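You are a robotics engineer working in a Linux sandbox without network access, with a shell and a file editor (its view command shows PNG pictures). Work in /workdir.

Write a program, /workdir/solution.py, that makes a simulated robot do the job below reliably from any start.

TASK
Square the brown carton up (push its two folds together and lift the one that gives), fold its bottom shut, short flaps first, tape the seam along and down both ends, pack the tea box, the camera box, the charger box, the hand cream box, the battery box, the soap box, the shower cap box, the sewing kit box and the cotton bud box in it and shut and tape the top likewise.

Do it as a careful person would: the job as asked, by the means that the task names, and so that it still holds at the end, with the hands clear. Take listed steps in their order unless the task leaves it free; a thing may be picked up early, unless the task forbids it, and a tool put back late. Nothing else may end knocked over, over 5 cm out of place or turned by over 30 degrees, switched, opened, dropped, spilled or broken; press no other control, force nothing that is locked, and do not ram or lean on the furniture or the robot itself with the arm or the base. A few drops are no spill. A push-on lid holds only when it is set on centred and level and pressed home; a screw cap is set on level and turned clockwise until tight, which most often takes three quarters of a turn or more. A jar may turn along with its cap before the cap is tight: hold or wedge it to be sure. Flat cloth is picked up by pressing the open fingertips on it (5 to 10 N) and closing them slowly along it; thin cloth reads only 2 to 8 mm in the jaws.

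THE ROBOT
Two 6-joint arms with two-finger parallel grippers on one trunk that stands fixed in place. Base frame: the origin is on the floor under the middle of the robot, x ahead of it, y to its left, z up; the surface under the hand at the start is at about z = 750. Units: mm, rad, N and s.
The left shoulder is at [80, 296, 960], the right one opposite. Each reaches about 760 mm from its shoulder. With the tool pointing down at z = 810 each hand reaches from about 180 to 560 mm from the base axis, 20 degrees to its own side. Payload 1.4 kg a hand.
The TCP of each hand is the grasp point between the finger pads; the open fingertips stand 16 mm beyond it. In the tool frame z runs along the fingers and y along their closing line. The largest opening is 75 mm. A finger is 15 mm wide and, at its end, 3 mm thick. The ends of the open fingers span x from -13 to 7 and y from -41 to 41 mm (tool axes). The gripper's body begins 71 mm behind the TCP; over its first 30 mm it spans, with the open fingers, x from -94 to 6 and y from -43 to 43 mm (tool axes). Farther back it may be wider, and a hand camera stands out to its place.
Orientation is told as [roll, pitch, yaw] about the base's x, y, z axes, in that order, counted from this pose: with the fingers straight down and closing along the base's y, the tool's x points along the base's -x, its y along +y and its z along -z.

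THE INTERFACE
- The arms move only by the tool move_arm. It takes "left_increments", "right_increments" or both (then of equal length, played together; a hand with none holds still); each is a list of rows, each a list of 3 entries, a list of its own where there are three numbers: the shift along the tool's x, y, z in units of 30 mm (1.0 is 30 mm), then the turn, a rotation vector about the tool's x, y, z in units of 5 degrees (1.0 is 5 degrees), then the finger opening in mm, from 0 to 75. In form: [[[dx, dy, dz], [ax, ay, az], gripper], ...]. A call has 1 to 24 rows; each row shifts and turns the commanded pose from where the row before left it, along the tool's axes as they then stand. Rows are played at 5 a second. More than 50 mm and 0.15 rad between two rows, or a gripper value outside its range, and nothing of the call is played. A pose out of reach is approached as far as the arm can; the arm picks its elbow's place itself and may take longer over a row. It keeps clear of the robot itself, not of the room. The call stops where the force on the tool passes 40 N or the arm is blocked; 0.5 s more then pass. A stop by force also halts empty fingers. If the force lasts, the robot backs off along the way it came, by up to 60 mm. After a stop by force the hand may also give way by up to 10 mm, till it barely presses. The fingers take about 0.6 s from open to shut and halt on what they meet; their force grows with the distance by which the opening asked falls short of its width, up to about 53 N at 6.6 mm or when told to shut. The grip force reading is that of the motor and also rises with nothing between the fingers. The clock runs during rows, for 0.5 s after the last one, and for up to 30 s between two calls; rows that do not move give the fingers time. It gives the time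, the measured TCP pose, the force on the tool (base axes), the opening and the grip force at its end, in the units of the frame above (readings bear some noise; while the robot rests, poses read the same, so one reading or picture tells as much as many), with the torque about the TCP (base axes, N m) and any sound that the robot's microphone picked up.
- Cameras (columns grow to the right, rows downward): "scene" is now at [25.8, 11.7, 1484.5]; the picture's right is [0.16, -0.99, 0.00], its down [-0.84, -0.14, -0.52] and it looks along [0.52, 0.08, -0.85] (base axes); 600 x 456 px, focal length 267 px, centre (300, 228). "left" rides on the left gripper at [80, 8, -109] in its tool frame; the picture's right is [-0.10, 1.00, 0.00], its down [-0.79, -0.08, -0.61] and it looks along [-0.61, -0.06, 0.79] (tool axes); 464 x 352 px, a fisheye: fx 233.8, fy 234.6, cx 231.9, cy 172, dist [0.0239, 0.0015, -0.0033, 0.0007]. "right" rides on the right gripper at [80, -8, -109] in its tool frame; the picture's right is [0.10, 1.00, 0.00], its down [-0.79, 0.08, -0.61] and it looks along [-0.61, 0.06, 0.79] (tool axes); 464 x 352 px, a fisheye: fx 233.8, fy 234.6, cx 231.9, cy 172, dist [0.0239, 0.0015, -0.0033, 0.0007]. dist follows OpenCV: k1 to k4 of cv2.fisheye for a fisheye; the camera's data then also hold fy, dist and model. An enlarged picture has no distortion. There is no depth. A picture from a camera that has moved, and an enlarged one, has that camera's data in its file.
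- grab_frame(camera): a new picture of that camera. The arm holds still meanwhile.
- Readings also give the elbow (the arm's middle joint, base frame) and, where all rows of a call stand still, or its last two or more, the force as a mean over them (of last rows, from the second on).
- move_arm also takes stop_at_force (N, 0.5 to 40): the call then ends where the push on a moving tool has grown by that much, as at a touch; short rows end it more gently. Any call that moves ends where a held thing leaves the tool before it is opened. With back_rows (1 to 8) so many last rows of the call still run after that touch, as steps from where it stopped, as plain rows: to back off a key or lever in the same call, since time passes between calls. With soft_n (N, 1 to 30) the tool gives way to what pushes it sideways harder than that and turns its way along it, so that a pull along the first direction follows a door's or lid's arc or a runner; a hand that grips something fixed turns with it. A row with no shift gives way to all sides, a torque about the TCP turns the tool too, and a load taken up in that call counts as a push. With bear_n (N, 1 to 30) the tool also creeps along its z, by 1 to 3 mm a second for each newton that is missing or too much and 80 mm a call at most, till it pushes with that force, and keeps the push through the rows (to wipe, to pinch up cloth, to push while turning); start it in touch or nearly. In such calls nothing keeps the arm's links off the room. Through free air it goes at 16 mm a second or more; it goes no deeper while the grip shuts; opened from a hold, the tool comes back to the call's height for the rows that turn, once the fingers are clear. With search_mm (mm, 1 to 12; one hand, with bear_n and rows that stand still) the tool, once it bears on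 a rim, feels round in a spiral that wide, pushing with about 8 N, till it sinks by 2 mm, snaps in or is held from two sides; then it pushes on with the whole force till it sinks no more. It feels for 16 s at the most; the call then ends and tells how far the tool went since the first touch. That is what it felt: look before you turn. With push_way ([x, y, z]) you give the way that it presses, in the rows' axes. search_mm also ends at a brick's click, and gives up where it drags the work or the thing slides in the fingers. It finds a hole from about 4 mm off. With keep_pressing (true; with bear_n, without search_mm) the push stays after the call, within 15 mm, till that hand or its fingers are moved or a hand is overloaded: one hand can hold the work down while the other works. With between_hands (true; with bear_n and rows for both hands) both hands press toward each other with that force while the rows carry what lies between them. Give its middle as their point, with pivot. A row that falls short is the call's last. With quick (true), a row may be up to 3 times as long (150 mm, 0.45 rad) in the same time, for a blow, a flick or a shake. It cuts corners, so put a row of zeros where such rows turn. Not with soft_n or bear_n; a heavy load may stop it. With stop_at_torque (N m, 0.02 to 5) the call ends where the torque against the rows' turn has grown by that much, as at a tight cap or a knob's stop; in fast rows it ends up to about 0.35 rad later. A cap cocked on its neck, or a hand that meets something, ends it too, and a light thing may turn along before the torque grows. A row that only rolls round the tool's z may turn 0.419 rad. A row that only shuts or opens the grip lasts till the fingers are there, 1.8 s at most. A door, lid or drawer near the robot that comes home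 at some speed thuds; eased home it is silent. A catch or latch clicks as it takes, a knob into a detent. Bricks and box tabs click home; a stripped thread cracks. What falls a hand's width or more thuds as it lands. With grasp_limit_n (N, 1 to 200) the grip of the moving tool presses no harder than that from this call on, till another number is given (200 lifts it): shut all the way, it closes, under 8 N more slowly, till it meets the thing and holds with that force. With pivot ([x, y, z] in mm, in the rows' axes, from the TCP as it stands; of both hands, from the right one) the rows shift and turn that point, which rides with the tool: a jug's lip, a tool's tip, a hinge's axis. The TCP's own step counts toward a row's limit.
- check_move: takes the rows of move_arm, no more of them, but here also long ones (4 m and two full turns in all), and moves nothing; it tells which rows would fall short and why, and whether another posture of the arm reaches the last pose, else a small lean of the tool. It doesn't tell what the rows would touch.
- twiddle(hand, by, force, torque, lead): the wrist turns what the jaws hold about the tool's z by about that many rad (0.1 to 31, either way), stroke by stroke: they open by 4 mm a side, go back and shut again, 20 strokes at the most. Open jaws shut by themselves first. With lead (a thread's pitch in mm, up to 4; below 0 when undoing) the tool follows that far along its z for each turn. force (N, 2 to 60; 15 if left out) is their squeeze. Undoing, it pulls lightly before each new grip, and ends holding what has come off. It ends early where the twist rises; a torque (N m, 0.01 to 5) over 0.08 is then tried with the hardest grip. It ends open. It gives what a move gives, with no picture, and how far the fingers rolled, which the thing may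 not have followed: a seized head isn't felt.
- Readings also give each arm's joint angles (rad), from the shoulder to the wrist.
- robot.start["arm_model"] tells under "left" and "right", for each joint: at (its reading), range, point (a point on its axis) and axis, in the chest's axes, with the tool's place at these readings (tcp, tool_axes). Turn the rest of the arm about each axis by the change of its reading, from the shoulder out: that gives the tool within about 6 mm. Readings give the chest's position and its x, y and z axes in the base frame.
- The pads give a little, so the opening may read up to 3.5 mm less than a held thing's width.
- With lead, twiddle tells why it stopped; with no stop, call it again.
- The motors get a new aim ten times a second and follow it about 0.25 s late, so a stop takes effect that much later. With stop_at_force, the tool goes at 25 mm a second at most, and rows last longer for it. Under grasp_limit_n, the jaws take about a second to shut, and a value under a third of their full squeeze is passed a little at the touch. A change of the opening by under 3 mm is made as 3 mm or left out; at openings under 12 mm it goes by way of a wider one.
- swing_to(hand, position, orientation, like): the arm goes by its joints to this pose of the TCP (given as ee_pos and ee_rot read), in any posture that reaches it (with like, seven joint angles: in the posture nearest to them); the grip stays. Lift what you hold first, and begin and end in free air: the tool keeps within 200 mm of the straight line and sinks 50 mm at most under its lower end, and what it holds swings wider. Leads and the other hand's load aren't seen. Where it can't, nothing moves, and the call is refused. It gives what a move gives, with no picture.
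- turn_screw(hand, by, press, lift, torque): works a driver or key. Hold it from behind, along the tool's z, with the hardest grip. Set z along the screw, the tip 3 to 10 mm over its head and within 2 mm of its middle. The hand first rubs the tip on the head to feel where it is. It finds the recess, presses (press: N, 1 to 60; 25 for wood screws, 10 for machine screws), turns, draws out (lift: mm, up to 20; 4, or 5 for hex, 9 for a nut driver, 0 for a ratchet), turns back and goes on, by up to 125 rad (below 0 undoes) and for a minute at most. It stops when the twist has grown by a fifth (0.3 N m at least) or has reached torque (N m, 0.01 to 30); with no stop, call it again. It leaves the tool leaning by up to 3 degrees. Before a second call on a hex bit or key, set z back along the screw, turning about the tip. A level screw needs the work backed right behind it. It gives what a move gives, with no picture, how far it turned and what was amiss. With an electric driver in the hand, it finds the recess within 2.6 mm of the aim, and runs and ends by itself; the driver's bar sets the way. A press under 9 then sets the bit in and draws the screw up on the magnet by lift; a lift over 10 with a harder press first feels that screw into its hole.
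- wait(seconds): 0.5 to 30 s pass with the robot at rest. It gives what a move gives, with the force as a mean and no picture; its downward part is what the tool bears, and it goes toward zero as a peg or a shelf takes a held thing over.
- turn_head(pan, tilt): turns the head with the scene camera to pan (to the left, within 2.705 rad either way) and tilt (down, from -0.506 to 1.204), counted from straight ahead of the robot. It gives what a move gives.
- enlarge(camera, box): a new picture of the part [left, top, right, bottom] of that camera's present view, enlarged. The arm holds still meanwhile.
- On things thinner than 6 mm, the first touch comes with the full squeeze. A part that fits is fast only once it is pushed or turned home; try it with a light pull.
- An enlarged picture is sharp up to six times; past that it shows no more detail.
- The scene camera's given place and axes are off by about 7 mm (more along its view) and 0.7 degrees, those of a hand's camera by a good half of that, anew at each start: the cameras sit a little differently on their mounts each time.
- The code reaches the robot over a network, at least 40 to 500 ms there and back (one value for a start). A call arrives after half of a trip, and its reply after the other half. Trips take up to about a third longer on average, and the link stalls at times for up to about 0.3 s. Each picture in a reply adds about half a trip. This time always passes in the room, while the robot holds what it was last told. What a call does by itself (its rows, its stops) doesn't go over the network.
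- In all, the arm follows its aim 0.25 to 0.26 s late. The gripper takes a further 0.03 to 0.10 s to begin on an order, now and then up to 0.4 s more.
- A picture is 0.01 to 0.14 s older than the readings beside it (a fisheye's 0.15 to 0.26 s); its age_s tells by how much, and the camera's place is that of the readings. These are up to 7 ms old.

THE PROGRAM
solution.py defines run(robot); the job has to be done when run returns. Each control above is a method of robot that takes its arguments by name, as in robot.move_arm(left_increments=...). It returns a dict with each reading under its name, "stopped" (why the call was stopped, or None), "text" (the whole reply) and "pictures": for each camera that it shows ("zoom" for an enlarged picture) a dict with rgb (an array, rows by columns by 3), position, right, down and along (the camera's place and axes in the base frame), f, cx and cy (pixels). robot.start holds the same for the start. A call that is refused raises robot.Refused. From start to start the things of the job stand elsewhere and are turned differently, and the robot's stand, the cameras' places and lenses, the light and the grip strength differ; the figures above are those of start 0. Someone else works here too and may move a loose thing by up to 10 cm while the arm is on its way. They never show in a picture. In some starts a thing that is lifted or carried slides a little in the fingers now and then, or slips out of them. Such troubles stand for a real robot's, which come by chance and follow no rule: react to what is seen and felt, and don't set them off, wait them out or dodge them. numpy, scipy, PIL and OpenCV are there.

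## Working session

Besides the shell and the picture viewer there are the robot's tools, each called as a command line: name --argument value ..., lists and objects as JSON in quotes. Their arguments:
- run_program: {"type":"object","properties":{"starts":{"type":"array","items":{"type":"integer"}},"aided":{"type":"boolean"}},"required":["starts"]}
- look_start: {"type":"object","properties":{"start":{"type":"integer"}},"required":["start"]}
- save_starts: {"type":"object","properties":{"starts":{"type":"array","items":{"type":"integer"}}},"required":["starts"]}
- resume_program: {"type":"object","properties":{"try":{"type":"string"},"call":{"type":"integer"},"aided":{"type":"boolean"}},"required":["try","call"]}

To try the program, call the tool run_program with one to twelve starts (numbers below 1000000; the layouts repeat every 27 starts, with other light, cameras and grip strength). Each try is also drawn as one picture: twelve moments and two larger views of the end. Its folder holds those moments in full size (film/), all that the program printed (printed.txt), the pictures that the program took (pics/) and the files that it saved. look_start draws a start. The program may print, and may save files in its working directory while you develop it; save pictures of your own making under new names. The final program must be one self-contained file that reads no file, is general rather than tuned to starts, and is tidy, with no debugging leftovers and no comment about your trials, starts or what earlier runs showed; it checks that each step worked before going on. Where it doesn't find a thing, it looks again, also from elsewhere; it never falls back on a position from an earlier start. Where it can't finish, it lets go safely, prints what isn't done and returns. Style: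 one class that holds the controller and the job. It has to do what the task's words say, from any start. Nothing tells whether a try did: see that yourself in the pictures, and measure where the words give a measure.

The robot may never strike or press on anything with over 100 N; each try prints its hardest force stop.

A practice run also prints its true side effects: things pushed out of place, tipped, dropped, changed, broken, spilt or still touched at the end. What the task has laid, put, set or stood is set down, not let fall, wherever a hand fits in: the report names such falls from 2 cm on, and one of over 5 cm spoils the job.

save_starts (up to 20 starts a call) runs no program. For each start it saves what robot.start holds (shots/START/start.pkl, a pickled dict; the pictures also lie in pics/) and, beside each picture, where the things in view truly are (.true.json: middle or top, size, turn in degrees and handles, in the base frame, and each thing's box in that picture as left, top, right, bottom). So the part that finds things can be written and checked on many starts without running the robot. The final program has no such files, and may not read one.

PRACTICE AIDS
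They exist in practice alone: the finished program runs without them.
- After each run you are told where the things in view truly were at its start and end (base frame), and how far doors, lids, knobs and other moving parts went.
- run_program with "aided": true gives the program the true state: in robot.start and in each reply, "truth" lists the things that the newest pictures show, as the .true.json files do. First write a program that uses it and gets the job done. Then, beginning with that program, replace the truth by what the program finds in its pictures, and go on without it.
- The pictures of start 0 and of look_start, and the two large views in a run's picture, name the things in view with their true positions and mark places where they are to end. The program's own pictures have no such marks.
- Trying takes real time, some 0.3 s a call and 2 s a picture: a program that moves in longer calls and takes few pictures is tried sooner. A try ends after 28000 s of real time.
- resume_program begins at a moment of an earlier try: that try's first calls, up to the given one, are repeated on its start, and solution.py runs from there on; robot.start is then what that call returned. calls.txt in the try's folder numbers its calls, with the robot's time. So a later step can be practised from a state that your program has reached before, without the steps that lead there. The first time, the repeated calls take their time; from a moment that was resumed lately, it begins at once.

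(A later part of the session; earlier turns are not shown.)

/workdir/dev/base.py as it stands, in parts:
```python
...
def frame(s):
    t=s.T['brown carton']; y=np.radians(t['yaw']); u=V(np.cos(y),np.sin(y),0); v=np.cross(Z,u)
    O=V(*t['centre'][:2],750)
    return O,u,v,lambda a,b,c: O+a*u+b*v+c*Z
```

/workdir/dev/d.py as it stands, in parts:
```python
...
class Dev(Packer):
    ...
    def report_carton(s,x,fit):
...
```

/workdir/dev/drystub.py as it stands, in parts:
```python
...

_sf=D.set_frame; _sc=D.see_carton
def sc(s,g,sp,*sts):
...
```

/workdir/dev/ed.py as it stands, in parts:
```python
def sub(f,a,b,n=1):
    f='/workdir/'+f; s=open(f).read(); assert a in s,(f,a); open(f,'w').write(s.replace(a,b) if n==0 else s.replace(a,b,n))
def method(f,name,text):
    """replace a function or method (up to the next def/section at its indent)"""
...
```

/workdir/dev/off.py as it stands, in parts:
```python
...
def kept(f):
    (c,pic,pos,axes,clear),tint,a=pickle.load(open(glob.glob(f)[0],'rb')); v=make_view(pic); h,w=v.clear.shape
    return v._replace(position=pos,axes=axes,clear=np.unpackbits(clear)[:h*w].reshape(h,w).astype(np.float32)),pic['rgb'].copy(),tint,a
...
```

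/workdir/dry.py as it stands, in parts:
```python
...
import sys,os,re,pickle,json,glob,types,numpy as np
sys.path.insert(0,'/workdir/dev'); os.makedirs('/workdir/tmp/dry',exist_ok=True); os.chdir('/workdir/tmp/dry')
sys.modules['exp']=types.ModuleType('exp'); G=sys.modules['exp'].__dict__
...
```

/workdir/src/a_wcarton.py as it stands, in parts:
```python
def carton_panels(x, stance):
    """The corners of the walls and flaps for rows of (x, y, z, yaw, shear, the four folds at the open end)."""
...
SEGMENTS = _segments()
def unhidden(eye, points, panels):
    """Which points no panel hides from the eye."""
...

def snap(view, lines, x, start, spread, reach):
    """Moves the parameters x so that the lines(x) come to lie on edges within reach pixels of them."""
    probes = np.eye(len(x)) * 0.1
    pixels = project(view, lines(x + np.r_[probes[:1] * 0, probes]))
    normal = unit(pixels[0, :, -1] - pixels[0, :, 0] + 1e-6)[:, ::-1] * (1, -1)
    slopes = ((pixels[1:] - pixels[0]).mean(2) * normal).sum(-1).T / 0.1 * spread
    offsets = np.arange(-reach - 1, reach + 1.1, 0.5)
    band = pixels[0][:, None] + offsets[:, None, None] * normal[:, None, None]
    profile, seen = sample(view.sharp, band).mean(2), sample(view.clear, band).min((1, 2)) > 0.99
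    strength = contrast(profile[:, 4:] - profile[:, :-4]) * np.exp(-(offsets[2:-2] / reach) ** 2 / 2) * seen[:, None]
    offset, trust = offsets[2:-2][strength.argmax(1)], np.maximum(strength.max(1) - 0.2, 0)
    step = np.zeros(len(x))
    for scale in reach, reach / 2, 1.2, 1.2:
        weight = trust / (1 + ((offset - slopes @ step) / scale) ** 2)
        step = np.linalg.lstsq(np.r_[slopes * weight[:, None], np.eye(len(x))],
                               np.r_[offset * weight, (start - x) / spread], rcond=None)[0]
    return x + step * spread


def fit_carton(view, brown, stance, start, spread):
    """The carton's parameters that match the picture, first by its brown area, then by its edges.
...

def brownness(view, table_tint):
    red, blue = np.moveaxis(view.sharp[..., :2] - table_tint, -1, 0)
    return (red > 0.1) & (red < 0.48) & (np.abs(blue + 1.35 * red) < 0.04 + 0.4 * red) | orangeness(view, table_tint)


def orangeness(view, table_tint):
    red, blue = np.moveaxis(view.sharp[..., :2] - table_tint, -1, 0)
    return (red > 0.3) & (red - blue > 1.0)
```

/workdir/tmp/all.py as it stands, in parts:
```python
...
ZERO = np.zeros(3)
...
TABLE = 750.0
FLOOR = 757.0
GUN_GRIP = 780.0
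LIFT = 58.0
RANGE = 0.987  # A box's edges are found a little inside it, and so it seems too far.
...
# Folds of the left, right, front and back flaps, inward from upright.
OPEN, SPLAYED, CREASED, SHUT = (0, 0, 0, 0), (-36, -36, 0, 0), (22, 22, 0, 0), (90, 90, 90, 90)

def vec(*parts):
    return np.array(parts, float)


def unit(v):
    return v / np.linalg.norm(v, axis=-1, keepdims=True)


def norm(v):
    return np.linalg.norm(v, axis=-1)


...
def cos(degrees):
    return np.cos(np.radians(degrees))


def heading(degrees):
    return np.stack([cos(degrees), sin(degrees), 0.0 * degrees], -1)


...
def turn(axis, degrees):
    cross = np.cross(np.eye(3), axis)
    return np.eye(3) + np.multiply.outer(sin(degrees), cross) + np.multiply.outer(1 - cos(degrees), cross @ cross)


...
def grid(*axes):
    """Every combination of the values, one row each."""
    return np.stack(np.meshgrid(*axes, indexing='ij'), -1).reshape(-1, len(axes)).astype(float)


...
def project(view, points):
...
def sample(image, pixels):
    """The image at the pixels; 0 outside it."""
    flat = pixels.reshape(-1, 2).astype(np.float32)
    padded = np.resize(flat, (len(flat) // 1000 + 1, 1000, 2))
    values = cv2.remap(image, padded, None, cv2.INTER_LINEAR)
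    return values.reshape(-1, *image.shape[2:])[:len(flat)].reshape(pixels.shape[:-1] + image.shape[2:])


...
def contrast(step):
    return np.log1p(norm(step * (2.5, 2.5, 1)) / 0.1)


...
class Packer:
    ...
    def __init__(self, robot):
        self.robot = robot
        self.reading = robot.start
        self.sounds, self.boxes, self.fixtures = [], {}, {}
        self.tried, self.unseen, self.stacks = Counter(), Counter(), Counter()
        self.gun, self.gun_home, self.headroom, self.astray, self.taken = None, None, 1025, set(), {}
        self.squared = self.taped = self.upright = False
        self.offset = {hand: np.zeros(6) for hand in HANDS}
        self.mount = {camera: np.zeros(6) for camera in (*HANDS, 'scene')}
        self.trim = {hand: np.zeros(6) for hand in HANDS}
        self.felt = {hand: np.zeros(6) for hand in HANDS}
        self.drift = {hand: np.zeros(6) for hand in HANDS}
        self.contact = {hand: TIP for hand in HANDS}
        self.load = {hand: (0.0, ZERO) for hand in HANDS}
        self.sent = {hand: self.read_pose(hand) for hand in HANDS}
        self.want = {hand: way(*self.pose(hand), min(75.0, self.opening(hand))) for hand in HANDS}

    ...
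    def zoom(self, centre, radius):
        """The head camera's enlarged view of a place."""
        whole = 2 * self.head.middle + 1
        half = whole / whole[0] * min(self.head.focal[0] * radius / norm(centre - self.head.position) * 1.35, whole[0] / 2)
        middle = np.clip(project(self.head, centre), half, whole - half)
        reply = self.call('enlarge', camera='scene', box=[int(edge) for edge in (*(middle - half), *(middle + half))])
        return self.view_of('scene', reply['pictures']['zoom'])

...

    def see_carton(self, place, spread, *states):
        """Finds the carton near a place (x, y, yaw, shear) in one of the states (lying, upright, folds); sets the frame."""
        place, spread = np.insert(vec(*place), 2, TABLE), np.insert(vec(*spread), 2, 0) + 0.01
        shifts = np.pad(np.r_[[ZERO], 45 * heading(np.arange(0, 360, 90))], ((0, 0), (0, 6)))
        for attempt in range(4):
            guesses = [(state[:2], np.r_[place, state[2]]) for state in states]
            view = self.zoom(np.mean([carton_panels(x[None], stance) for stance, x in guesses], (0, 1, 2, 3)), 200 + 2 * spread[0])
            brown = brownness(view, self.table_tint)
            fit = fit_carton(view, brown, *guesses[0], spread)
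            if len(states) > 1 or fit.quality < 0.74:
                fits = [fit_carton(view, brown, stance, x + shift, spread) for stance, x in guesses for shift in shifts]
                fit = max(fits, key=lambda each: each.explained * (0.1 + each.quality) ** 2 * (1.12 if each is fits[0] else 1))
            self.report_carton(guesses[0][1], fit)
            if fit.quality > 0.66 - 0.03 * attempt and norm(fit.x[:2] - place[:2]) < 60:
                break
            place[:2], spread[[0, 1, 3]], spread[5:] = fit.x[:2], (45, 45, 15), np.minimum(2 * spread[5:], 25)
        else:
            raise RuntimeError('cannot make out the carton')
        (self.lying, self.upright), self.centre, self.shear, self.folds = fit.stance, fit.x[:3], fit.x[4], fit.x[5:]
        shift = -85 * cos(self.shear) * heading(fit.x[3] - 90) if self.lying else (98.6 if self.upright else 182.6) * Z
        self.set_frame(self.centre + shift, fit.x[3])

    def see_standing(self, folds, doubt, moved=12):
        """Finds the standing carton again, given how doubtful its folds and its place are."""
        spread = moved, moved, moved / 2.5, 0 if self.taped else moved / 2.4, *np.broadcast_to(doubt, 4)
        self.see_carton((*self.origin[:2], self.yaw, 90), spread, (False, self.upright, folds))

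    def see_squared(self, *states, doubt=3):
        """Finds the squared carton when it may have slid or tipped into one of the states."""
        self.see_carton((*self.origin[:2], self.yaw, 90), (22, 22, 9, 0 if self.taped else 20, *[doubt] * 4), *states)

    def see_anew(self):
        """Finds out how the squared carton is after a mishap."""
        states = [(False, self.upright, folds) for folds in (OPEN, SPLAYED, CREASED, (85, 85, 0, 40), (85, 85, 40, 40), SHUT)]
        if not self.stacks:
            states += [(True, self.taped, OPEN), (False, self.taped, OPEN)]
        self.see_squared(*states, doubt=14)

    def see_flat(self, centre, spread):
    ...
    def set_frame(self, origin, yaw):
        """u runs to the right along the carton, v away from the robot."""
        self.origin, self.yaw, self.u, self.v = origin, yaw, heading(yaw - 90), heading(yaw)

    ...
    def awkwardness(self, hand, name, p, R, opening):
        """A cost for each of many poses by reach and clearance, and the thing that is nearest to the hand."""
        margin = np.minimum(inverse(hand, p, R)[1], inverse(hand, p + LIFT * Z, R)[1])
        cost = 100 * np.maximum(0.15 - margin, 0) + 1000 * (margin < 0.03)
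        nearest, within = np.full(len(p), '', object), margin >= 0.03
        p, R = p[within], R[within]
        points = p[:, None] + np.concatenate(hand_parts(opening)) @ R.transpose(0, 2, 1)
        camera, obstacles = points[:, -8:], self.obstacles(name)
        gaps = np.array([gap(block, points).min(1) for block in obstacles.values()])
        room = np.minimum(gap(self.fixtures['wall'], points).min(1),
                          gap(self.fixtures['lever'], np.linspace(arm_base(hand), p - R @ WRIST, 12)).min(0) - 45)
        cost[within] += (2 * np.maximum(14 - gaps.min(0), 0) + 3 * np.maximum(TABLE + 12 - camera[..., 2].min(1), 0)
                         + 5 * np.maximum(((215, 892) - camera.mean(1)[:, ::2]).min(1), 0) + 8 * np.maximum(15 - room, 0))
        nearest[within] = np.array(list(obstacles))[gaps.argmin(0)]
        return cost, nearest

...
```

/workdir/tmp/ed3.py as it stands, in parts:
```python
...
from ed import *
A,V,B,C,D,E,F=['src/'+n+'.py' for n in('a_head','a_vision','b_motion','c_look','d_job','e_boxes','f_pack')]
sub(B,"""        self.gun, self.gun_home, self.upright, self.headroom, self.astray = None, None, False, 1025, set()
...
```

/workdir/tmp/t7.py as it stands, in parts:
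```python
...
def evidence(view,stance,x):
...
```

```bash
cd /workdir && cp -r src tmp/src_122 && cat dev/ed.py && cat > tmp/p1.py <<'E'
import sys; sys.path.insert(0,'/workdir/dev')
from ed import *
# ---- vision
sub('a_wcarton','''def brownness(''','''def evidence(view, stance, x):
    """How much longer the carton's edges that show in the picture are than those that should and do not."""
    panels = carton_panels(x[None], stance)[0]
    lines = SEGMENTS @ panels.reshape(48, 3)
    pixels = project(view, lines[unhidden(view.position, lines, panels).sum(1) > 3])
    band = pixels[:, None] + np.arange(-4, 5)[:, None, None] * normals(pixels)[:, None, None]
    profile, seen = sample(view.sharp, band), sample(view.clear, band).min((1, 2)) > 0.99
    shows = np.clip(2 * contrast(np.median(profile[:, 2:] - profile[:, :-2], 2)).max(1) - 1, -1, 1)
    canvas = 0 * view.clear
    for i in sorted(np.flatnonzero(seen), key=shows.item):
        cv2.polylines(canvas, [pixels[i].astype(np.int32)], False, float(shows[i]), 5)
    return canvas.sum() / 5


def other_folds(view, stance, x):
    """The standing carton's parameters with other folds if the picture clearly shows those; else None."""
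    best = evidence(view, stance, x) + 170, None
    for folds, flaps, least in ((0, 0, *np.clip(x[7:], -5, 5) * (x[7:] < 12)), (5, 6), -54), ((88, 88, 40, 40), (7, 8), -6):
        guess = np.r_[x[:5], folds]
        for i in flaps * 2:
            tries = [np.r_[guess[:i], fold, guess[i + 1:]] for fold in range(least, 91, 4)]
            score, guess = max(((evidence(view, stance, each), each) for each in tries), key=lambda match: match[0])
        best = max(best, (score, guess), key=lambda match: match[0])
    return best[1]


def brownness(''')
sub('a_wcarton','''def snap(''','''def normals(pixels):
    return unit(pixels[:, -1] - pixels[:, 0] + 1e-6)[:, ::-1] * (1, -1)


def snap(''')
sub('a_wcarton','normal = unit(pixels[0, :, -1] - pixels[0, :, 0] + 1e-6)[:, ::-1] * (1, -1)','normal = normals(pixels[0])')
open('/workdir/src/a_wcarton.py','a').write('''

def taped_share(view, table_tint, middle, yaw):
    """How much of the seam through the middle of a carton's shut end is covered with tape."""
    seam = middle + grid(range(-10, 11, 10), range(-110, 111, 5), (7,)) @ turn(Z, -yaw)
    return sample(np.float32(orangeness(view, table_tint)), project(view, seam)).reshape(3, -1).max(0).mean()
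''')
sub('a_head',"FLOOR = 757.0\n","FLOOR = 757.0\nRIM = {False: 182.6, True: 98.6}  # The height of the short flaps' hinges, by whether the carton stands on its bottom.\n")
method('c_look','see_carton','''    def see_carton(self, place, spread, *states):
        """Finds the carton near a place (x, y, yaw, shear) in one of the states (lying, upright, folds); sets the frame."""
        def sealed(fit):
            return self.sealed and min(fit.x[5:]) > 70

        def merit(fit):
            tape = 0.4 + 1.6 * taped_share(view, self.table_tint, fit.x[:3] + RIM[fit.stance[1]] * Z, fit.x[3])
            return fit.explained * (0.1 + fit.quality) ** 2 * (tape if sealed(fit) else 1) * (1.12 if fit is fits[0] else 1)

        place, spread = np.insert(vec(*place), 2, TABLE), np.insert(vec(*spread), 2, 0) + 0.01
        shifts = np.pad(np.r_[[ZERO], 45 * heading(np.arange(0, 360, 90))], ((0, 0), (0, 6)))
        for attempt in range(4):
            guesses = [(state[:2], np.r_[place, state[2]]) for state in states]
            view = self.zoom(np.mean([carton_panels(x[None], stance) for stance, x in guesses], (0, 1, 2, 3)), 200 + 2 * spread[0])
            brown = brownness(view, self.table_tint)
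            fit = fit_carton(view, brown, *guesses[0], spread)
            if len(states) > 1 or fit.quality < 0.74:
                fits = [fit_carton(view, brown, stance, x + shift, spread) for stance, x in guesses for shift in shifts]
                fit = max(fits, key=merit)
            refolded = None if fit.stance[0] or sealed(fit) else other_folds(view, fit.stance, fit.x)
            if refolded is not None:
                fit = fit_carton(view, brown, fit.stance, refolded, np.minimum(spread, (8, 8, 0.01, 3, 3, 3, 3, 3, 3)))
            self.report_carton(guesses[0][1], fit)
            if fit.quality > 0.66 - 0.03 * attempt and norm(fit.x[:2] - place[:2]) < 60:
                break
            place[:2], spread[[0, 1, 3]], spread[5:] = fit.x[:2], (45, 45, 15), np.minimum(2 * spread[5:], 12)
        else:
            raise RuntimeError('cannot make out the carton')
        (self.lying, self.upright), self.shear, self.folds, self.sealed = fit.stance, fit.x[4], fit.x[5:], sealed(fit)
        shift = -85 * cos(self.shear) * heading(fit.x[3] - 90) if self.lying else RIM[self.upright] * Z
        self.set_frame(fit.x[:3] + shift, fit.x[3])
''')
method('c_look','see_anew','''    def see_anew(self):
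        """Finds out how the squared carton is after a mishap."""
        states = [(False, self.upright, folds) for folds in ((SHUT,) if self.sealed else (OPEN, SPLAYED)) + (SPRUNG,)]
        if not self.stacks:
            states += [(True, self.taped, OPEN), (False, self.taped, OPEN)]
        self.see_squared(*states, doubt=5)
''')
sub('a_head',"OPEN, SPLAYED, CREASED, SHUT = (0, 0, 0, 0), (-36, -36, 0, 0), (22, 22, 0, 0), (90, 90, 90, 90)","OPEN, SPLAYED, SPRUNG, SHUT = (0, 0, 0, 0), (-36, -36, 0, 0), (86, 86, 45, 45), (90, 90, 90, 90)")
sub('b_motion','self.squared = self.taped = self.upright = False','self.squared = self.creased = self.sealed = self.taped = self.upright = False')
sub('e_boxes','5 * np.maximum(((215, 892) - camera.mean(1)[:, ::2]).min(1), 0)','5 * np.maximum(((190, 882) - points[..., ::2]).min(2).max(1), 0)')
E
python3 tmp/p1.py; grep -n "self.centre\|CREASED" src/*.py dev/d.py dry.py dev/drystub.py; cat dev/drystub.py; sed -n 40,80p dry.py
```

```text
def sub(f,a,b,n=1):
    f='/workdir/'+f; s=open(f).read(); assert a in s,(f,a); open(f,'w').write(s.replace(a,b) if n==0 else s.replace(a,b,n))
def method(f,name,text):
    """replace a function or method (up to the next def/section at its indent)"""
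    import re
    f='/workdir/'+f; s=open(f).read(); m=re.search(r'^( *)(@staticmethod\n *)?def '+name+r'\(',s,re.M); assert m,(f,name); ind=m[1]
    e=re.search(r'\n\n+(?= {0,%d}\S)'%len(ind),s[m.end():]); 
    pos=m.end()
    while e and len(re.match(r' *',s[pos+e.end():])[0])>len(ind): pos+=e.end(); e=re.search(r'\n\n+(?= {0,%d}\S)'%len(ind),s[pos:])
    end=pos+e.start() if e else len(s.rstrip('\n'))
    text=text.strip('\n'); open(f,'w').write(s[:m.start()]+text+s[end:] if text else s[:m.start()]+s[end:].lstrip('\n'))
src/a_head.py:64:OPEN, SPLAYED, CREASED, SHUT = (0, 0, 0, 0), (-36, -36, 0, 0), (22, 22, 0, 0), (90, 90, 90, 90)
src/c_look.py:87:        (self.lying, self.upright), self.centre, self.shear, self.folds = fit.stance, fit.x[:3], fit.x[4], fit.x[5:]
src/c_look.py:89:        self.set_frame(self.centre + shift, fit.x[3])
src/c_look.py:102:        states = [(False, self.upright, folds) for folds in (OPEN, SPLAYED, CREASED, (85, 85, 0, 40), (85, 85, 40, 40), SHUT)]
src/d_job.py:314:        self.see_standing(CREASED, (10, 10, 3, 3))
GUN={0:(457,-390,3),1:(395,-482,2),2:(495,-535,19),3:(423,-468,-17),5:(425,-492,5),6:(472,-444,9),7:(377,-342,-19)}.get(S,(FLAT[0]-40,FLAT[1]-400,0))
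_sg=D.see_gun
def sg(s,side):
    g=s.gun or (vec(*GUN[:2],780)+48*heading(GUN[2]),GUN[2]); G['find_gun']=lambda v:(*g,1); _sg(s,side)
D.see_gun=sg; D.holds_gun=lambda s:True
_fc=G['fit_carton']
def fc2(v,b,st,x,sp):
    f=_fc(v,b,st,x,sp); x=f.x
    if st==(True,False) and 20<x[4]<60: x[4]=72; x[1]+=20
    return f
G['fit_carton']=fc2

_sf=D.set_frame; _sc=D.see_carton
def sc(s,g,sp,*sts):
    D.dlying=len(sts)>1; _sc(s,g,sp,*sts); st=(s.lying,s.upright); o=s.origin+(85*cos(s.shear)*s.u if st[0] else 0); s.model=[vec(*o[:2],TABLE,s.yaw,s.shear,*s.folds),st]
D.see_carton=sc
def wrapm(name,before=None,after=None):
    f=getattr(D,name,None)
    def g(s,*a,**k):
        if before: before(s,*a,**k)
        r=f(s,*a,**k)
        if after: after(s,*a,**k)
        return r
    if f: setattr(D,name,g)
def none(s,*a,**k): s.model=None
for n in('square_up','stand_up','lay_down','drag','carry'): wrapm(n,none)
def nt(s,tag):
    F={'splayed':{5:-38,6:-38},'right':{6:90},'left':{5:90},'back 43':{8:37},'back 76':{8:76},'back flat':{8:90},'front':{7:45}}.get(tag,{})
    for i,v in F.items() if s.model else (): s.model[0][i]=v
D.note_=nt
def shut(s,*a): s.model[0][5:]=90
wrapm('take_gun',shut)
G['orangeness']=lambda v,t:v.clear>-1; D.report_tape=lambda *a:None
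G['find_roller']=lambda *a:(ROLLER,1)
def lt(s,*p): s.move(8,right=list(p)); return ['rip']
D.roll=lt

_TL={0:(238,578),1:(288,506),2:(345,437),3:(277,437),4:(141,654),5:(330,461),6:(328,570),7:(190,605),8:(292,461),9:(237,555),10:(340,434),11:(238,510),12:(245,452),13:(335,440)}
def _ft(v):
    y=-45.7*(S==4); return Block(turn(Z,y)@vec(_TL[S][0]+256,_TL[S][1]-600,TABLE),y,vec(252,600,100)),np.zeros(2)
G['find_table']=_ft
def caller():
    f=sys._getframe(2)
    while f.f_code.co_name in('move','swing','loose_way','g','park','rise','<dictcomp>','<listcomp>'): f=f.f_back
    return f.f_code.co_name,f.f_lineno
def play(s,rows,*a,**k):
    for h in rows:
        q=np.array([r[0] for r in rows[h]]); p,R=forward(h,q); m=inverse(h,p,R)[1]; c=p+R@[88,0,-118]
        if m.min()<.02: say('tight',*caller(),h,round(m.min(),2),p[m.argmin()].round(),np.degrees(q[m.argmin()]).round())
        b=(c[:,0]<182)&(c[:,2]<900)
        if b.any(): say('body',*caller(),h,c[b][0].round())
        f=sys._getframe(1); names=[]
        while f: names.append(f.f_code.co_name); f=f.f_back
        if getattr(s,'model',None) is not None:
            import geo
            P=carton_panels(s.model[0][None],s.model[1])[0]; hp=geo.hand_points(rows[h][-1][1]); worst=(99,)
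            sw=-SIDE[h]*np.degrees(q[:,0]); e=arm_base(h)+heading(sw)*(20+UPPER*np.sin(q[:,1:2]))+Z*UPPER*np.cos(q[:,1:2]); fo=q[:,1:2]+q[:,2:3]-CRANK; w=e+FORE*(heading(sw)*np.sin(fo)+Z*np.cos(fo))
            parts={n:p[:,None]+v[::3]@R.transpose(0,2,1) for n,v in hp.items() if 'swing' in names or n not in('tip','finger')}; parts['wrist']=np.stack([w+t*(p-R@vec(44,0,166)-w) for t in(0,.5,1)],1)
            if s.load[h][0] and 'swing' in names: parts['gun']=p[:,None]+(np.r_[grid(range(-108,20,16),(-12,12),(-16,16)),grid((140,187,200),(10,33,45),(-25,25)),np.concatenate([vec(82,-25,z)+55*heading(np.arange(0,360,30)) for z in(-25,28)])]*np.r_[[np.sign(s.load[h][1][0])]*2,1])@R.transpose(0,2,1)
            parts['fore']=np.stack([e+t*(w-e) for t in np.linspace(0,1,9)],1)
            for n,v in parts.items():
                for i,pan in enumerate(P):
                    d=geo.dist(v.reshape(-1,3),(pan[0],pan[1]-pan[0],pan[3]-pan[0]))-35*(n in('fore','wrist'))
                    worst=min(worst,(round(d),n,'lrfb'[i//3]+('wall','flap','end')[i%3]))
            if worst[0]<(14 if 'swing' in names else 5): say('near',*caller(),h,*worst)
    return pl(s,rows,*a,**k)
D.play=play
wr=within_reach
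def wr2(h,P,R,*a,**k):
    Q=wr(h,P,R,*a,**k); d=np.degrees(rotvec(R.T@Q))
    if np.linalg.norm(d)>13: say('lean',*caller(),h,d.round())
    return Q
G['within_reach']=wr2
run(R()); print('dry ok')Traceback (most recent call last):
  File "/workdir/tmp/p1.py", line 4, in <module>
    sub('a_wcarton','''def brownness(''','''def evidence(view, stance, x):
    ~~~^^^^^^^^^^^^^^^^^^^^^^^^^^^^^^^^^^^^^^^^^^^^^^^^^^^^^^^^^^^^^^^^^^^
        """How much longer the carton's edges that show in the picture are than those that should and do not."""
        ^^^^^^^^^^^^^^^^^^^^^^^^^^^^^^^^^^^^^^^^^^^^^^^^^^^^^^^^^^^^^^^^^^^^^^^^^^^^^^^^^^^^^^^^^^^^^^^^^^^^^^^^
    ...<23 lines>...
    
    
    def brownness(''')
    ^^^^^^^^^^^^^^^^^^
  File "/workdir/dev/ed.py", line 2, in sub
    f='/workdir/'+f; s=open(f).read(); assert a in s,(f,a); open(f,'w').write(s.replace(a,b) if n==0 else s.replace(a,b,n))
                       ~~~~^^^
FileNotFoundError: [Errno 2] No such file or directory: '/workdir/a_wcarton'
```

```bash
cd /workdir && cat > tmp/t10.py <<'E'
import sys,re; sys.path.insert(0,'/workdir/dev')
from off import *
np.set_printoptions(precision=2)
for d in sorted(glob.glob('runs/122_*')+glob.glob('runs/119_*')):
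    for m in re.finditer(r'(\d+) tape heard (\w+)',open(d+'/log.txt').read()):
        n=int(m[1]); v,im,tt,_=kept(f'{d}/v_{n:04d}_*'); st,_,x,_=kept(f'{d}/v_{n-1:04d}_*')[3]
        o=x[:3]+RIM[st[1]]*Z; u,w=heading(x[3]-90),heading(x[3])
        def tint(bs): return sample(v.sharp,project(v,o-124*u+np.array([[[b*w+(z+dz)*Z for b in bs for dz in(-3,0,3)] for z in(-10,-27,-44)]])[0])).mean(1)
        df=tint(range(-14,15,4))-tint([-50,-45,-40,-35,35,40,45,50])
        print(d[5:8],d[14:],int(st[1]),m[2][0],'%.2f'%taped_share(v,tt,o,x[3]),df[:,0],df[:,2])
E
python3 tmp/t10.py | sed 's/  */ /g; s/0\././g'
```

```text
Traceback (most recent call last):
  File "/workdir/tmp/t10.py", line 7, in <module>
    o=x[:3]+RIM[st[1]]*Z; u,w=heading(x[3]-90),heading(x[3])
            ^^^
NameError: name 'RIM' is not defined
```

```bash
cd /workdir && ls && cat dev/ed.py && wc -l src/*.py && cat tmp/p1.py
```

```text
dev
dr.sh
dry.py
last.sh
lg.sh
mont.py
pics
rg.sh
runs
shots
show.sh
solution.py
src
start0
sum.sh
tmp
tr.sh
def sub(f,a,b,n=1):
    f='/workdir/'+f; s=open(f).read(); assert a in s,(f,a); open(f,'w').write(s.replace(a,b) if n==0 else s.replace(a,b,n))
def method(f,name,text):
    """replace a function or method (up to the next def/section at its indent)"""
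    import re
    f='/workdir/'+f; s=open(f).read(); m=re.search(r'^( *)(@staticmethod\n *)?def '+name+r'\(',s,re.M); assert m,(f,name); ind=m[1]
    e=re.search(r'\n\n+(?= {0,%d}\S)'%len(ind),s[m.end():]); 
    pos=m.end()
    while e and len(re.match(r' *',s[pos+e.end():])[0])>len(ind): pos+=e.end(); e=re.search(r'\n\n+(?= {0,%d}\S)'%len(ind),s[pos:])
    end=pos+e.start() if e else len(s.rstrip('\n'))
    text=text.strip('\n'); open(f,'w').write(s[:m.start()]+text+s[end:] if text else s[:m.start()]+s[end:].lstrip('\n'))
   215 src/a_head.py
   189 src/a_vision.py
   107 src/a_wcarton.py
    43 src/a_xgun.py
   210 src/b_motion.py
   214 src/c_look.py
   600 src/d_job.py
   278 src/e_boxes.py
   117 src/f_pack.py
    53 src/g_run.py
  2026 total
import sys; sys.path.insert(0,'/workdir/dev')
from ed import *
# ---- vision
sub('a_wcarton','''def brownness(''','''def evidence(view, stance, x):
    """How much longer the carton's edges that show in the picture are than those that should and do not."""
    panels = carton_panels(x[None], stance)[0]
    lines = SEGMENTS @ panels.reshape(48, 3)
    pixels = project(view, lines[unhidden(view.position, lines, panels).sum(1) > 3])
    band = pixels[:, None] + np.arange(-4, 5)[:, None, None] * normals(pixels)[:, None, None]
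    profile, seen = sample(view.sharp, band), sample(view.clear, band).min((1, 2)) > 0.99
    shows = np.clip(2 * contrast(np.median(profile[:, 2:] - profile[:, :-2], 2)).max(1) - 1, -1, 1)
    canvas = 0 * view.clear
    for i in sorted(np.flatnonzero(seen), key=shows.item):
        cv2.polylines(canvas, [pixels[i].astype(np.int32)], False, float(shows[i]), 5)
    return canvas.sum() / 5


def other_folds(view, stance, x):
    """The standing carton's parameters with other folds if the picture clearly shows those; else None."""
    best = evidence(view, stance, x) + 170, None
    for folds, flaps, least in ((0, 0, *np.clip(x[7:], -5, 5) * (x[7:] < 12)), (5, 6), -54), ((88, 88, 40, 40), (7, 8), -6):
        guess = np.r_[x[:5], folds]
        for i in flaps * 2:
            tries = [np.r_[guess[:i], fold, guess[i + 1:]] for fold in range(least, 91, 4)]
            score, guess = max(((evidence(view, stance, each), each) for each in tries), key=lambda match: match[0])
        best = max(best, (score, guess), key=lambda match: match[0])
    return best[1]


def brownness(''')
sub('a_wcarton','''def snap(''','''def normals(pixels):
    return unit(pixels[:, -1] - pixels[:, 0] + 1e-6)[:, ::-1] * (1, -1)


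def snap(''')
sub('a_wcarton','normal = unit(pixels[0, :, -1] - pixels[0, :, 0] + 1e-6)[:, ::-1] * (1, -1)','normal = normals(pixels[0])')
open('/workdir/src/a_wcarton.py','a').write('''

def taped_share(view, table_tint, middle, yaw):
    """How much of the seam through the middle of a carton's shut end is covered with tape."""
    seam = middle + grid(range(-10, 11, 10), range(-110, 111, 5), (7,)) @ turn(Z, -yaw)
    return sample(np.float32(orangeness(view, table_tint)), project(view, seam)).reshape(3, -1).max(0).mean()
''')
sub('a_head',"FLOOR = 757.0\n","FLOOR = 757.0\nRIM = {False: 182.6, True: 98.6}  # The height of the short flaps' hinges, by whether the carton stands on its bottom.\n")
method('c_look','see_carton','''    def see_carton(self, place, spread, *states):
        """Finds the carton near a place (x, y, yaw, shear) in one of the states (lying, upright, folds); sets the frame."""
        def sealed(fit):
            return self.sealed and min(fit.x[5:]) > 70

        def merit(fit):
            tape = 0.4 + 1.6 * taped_share(view, self.table_tint, fit.x[:3] + RIM[fit.stance[1]] * Z, fit.x[3])
            return fit.explained * (0.1 + fit.quality) ** 2 * (tape if sealed(fit) else 1) * (1.12 if fit is fits[0] else 1)

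        place, spread = np.insert(vec(*place), 2, TABLE), np.insert(vec(*spread), 2, 0) + 0.01
        shifts = np.pad(np.r_[[ZERO], 45 * heading(np.arange(0, 360, 90))], ((0, 0), (0, 6)))
        for attempt in range(4):
            guesses = [(state[:2], np.r_[place, state[2]]) for state in states]
            view = self.zoom(np.mean([carton_panels(x[None], stance) for stance, x in guesses], (0, 1, 2, 3)), 200 + 2 * spread[0])
            brown = brownness(view, self.table_tint)
            fit = fit_carton(view, brown, *guesses[0], spread)
            if len(states) > 1 or fit.quality < 0.74:
                fits = [fit_carton(view, brown, stance, x + shift, spread) for stance, x in guesses for shift in shifts]
                fit = max(fits, key=merit)
            refolded = None if fit.stance[0] or sealed(fit) else other_folds(view, fit.stance, fit.x)
            if refolded is not None:
                fit = fit_carton(view, brown, fit.stance, refolded, np.minimum(spread, (8, 8, 0.01, 3, 3, 3, 3, 3, 3)))
            self.report_carton(guesses[0][1], fit)
            if fit.quality > 0.66 - 0.03 * attempt and norm(fit.x[:2] - place[:2]) < 60:
                break
            place[:2], spread[[0, 1, 3]], spread[5:] = fit.x[:2], (45, 45, 15), np.minimum(2 * spread[5:], 12)
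        else:
            raise RuntimeError('cannot make out the carton')
        (self.lying, self.upright), self.shear, self.folds, self.sealed = fit.stance, fit.x[4], fit.x[5:], sealed(fit)
        shift = -85 * cos(self.shear) * heading(fit.x[3] - 90) if self.lying else RIM[self.upright] * Z
        self.set_frame(fit.x[:3] + shift, fit.x[3])
''')
method('c_look','see_anew','''    def see_anew(self):
        """Finds out how the squared carton is after a mishap."""
        states = [(False, self.upright, folds) for folds in ((SHUT,) if self.sealed else (OPEN, SPLAYED)) + (SPRUNG,)]
        if not self.stacks:
            states += [(True, self.taped, OPEN), (False, self.taped, OPEN)]
        self.see_squared(*states, doubt=5)
''')
sub('a_head',"OPEN, SPLAYED, CREASED, SHUT = (0, 0, 0, 0), (-36, -36, 0, 0), (22, 22, 0, 0), (90, 90, 90, 90)","OPEN, SPLAYED, SPRUNG, SHUT = (0, 0, 0, 0), (-36, -36, 0, 0), (86, 86, 45, 45), (90, 90, 90, 90)")
sub('b_motion','self.squared = self.taped = self.upright = False','self.squared = self.creased = self.sealed = self.taped = self.upright = False')
sub('e_boxes','5 * np.maximum(((215, 892) - camera.mean(1)[:, ::2]).min(1), 0)','5 * np.maximum(((190, 882) - points[..., ::2]).min(2).max(1), 0)')
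```

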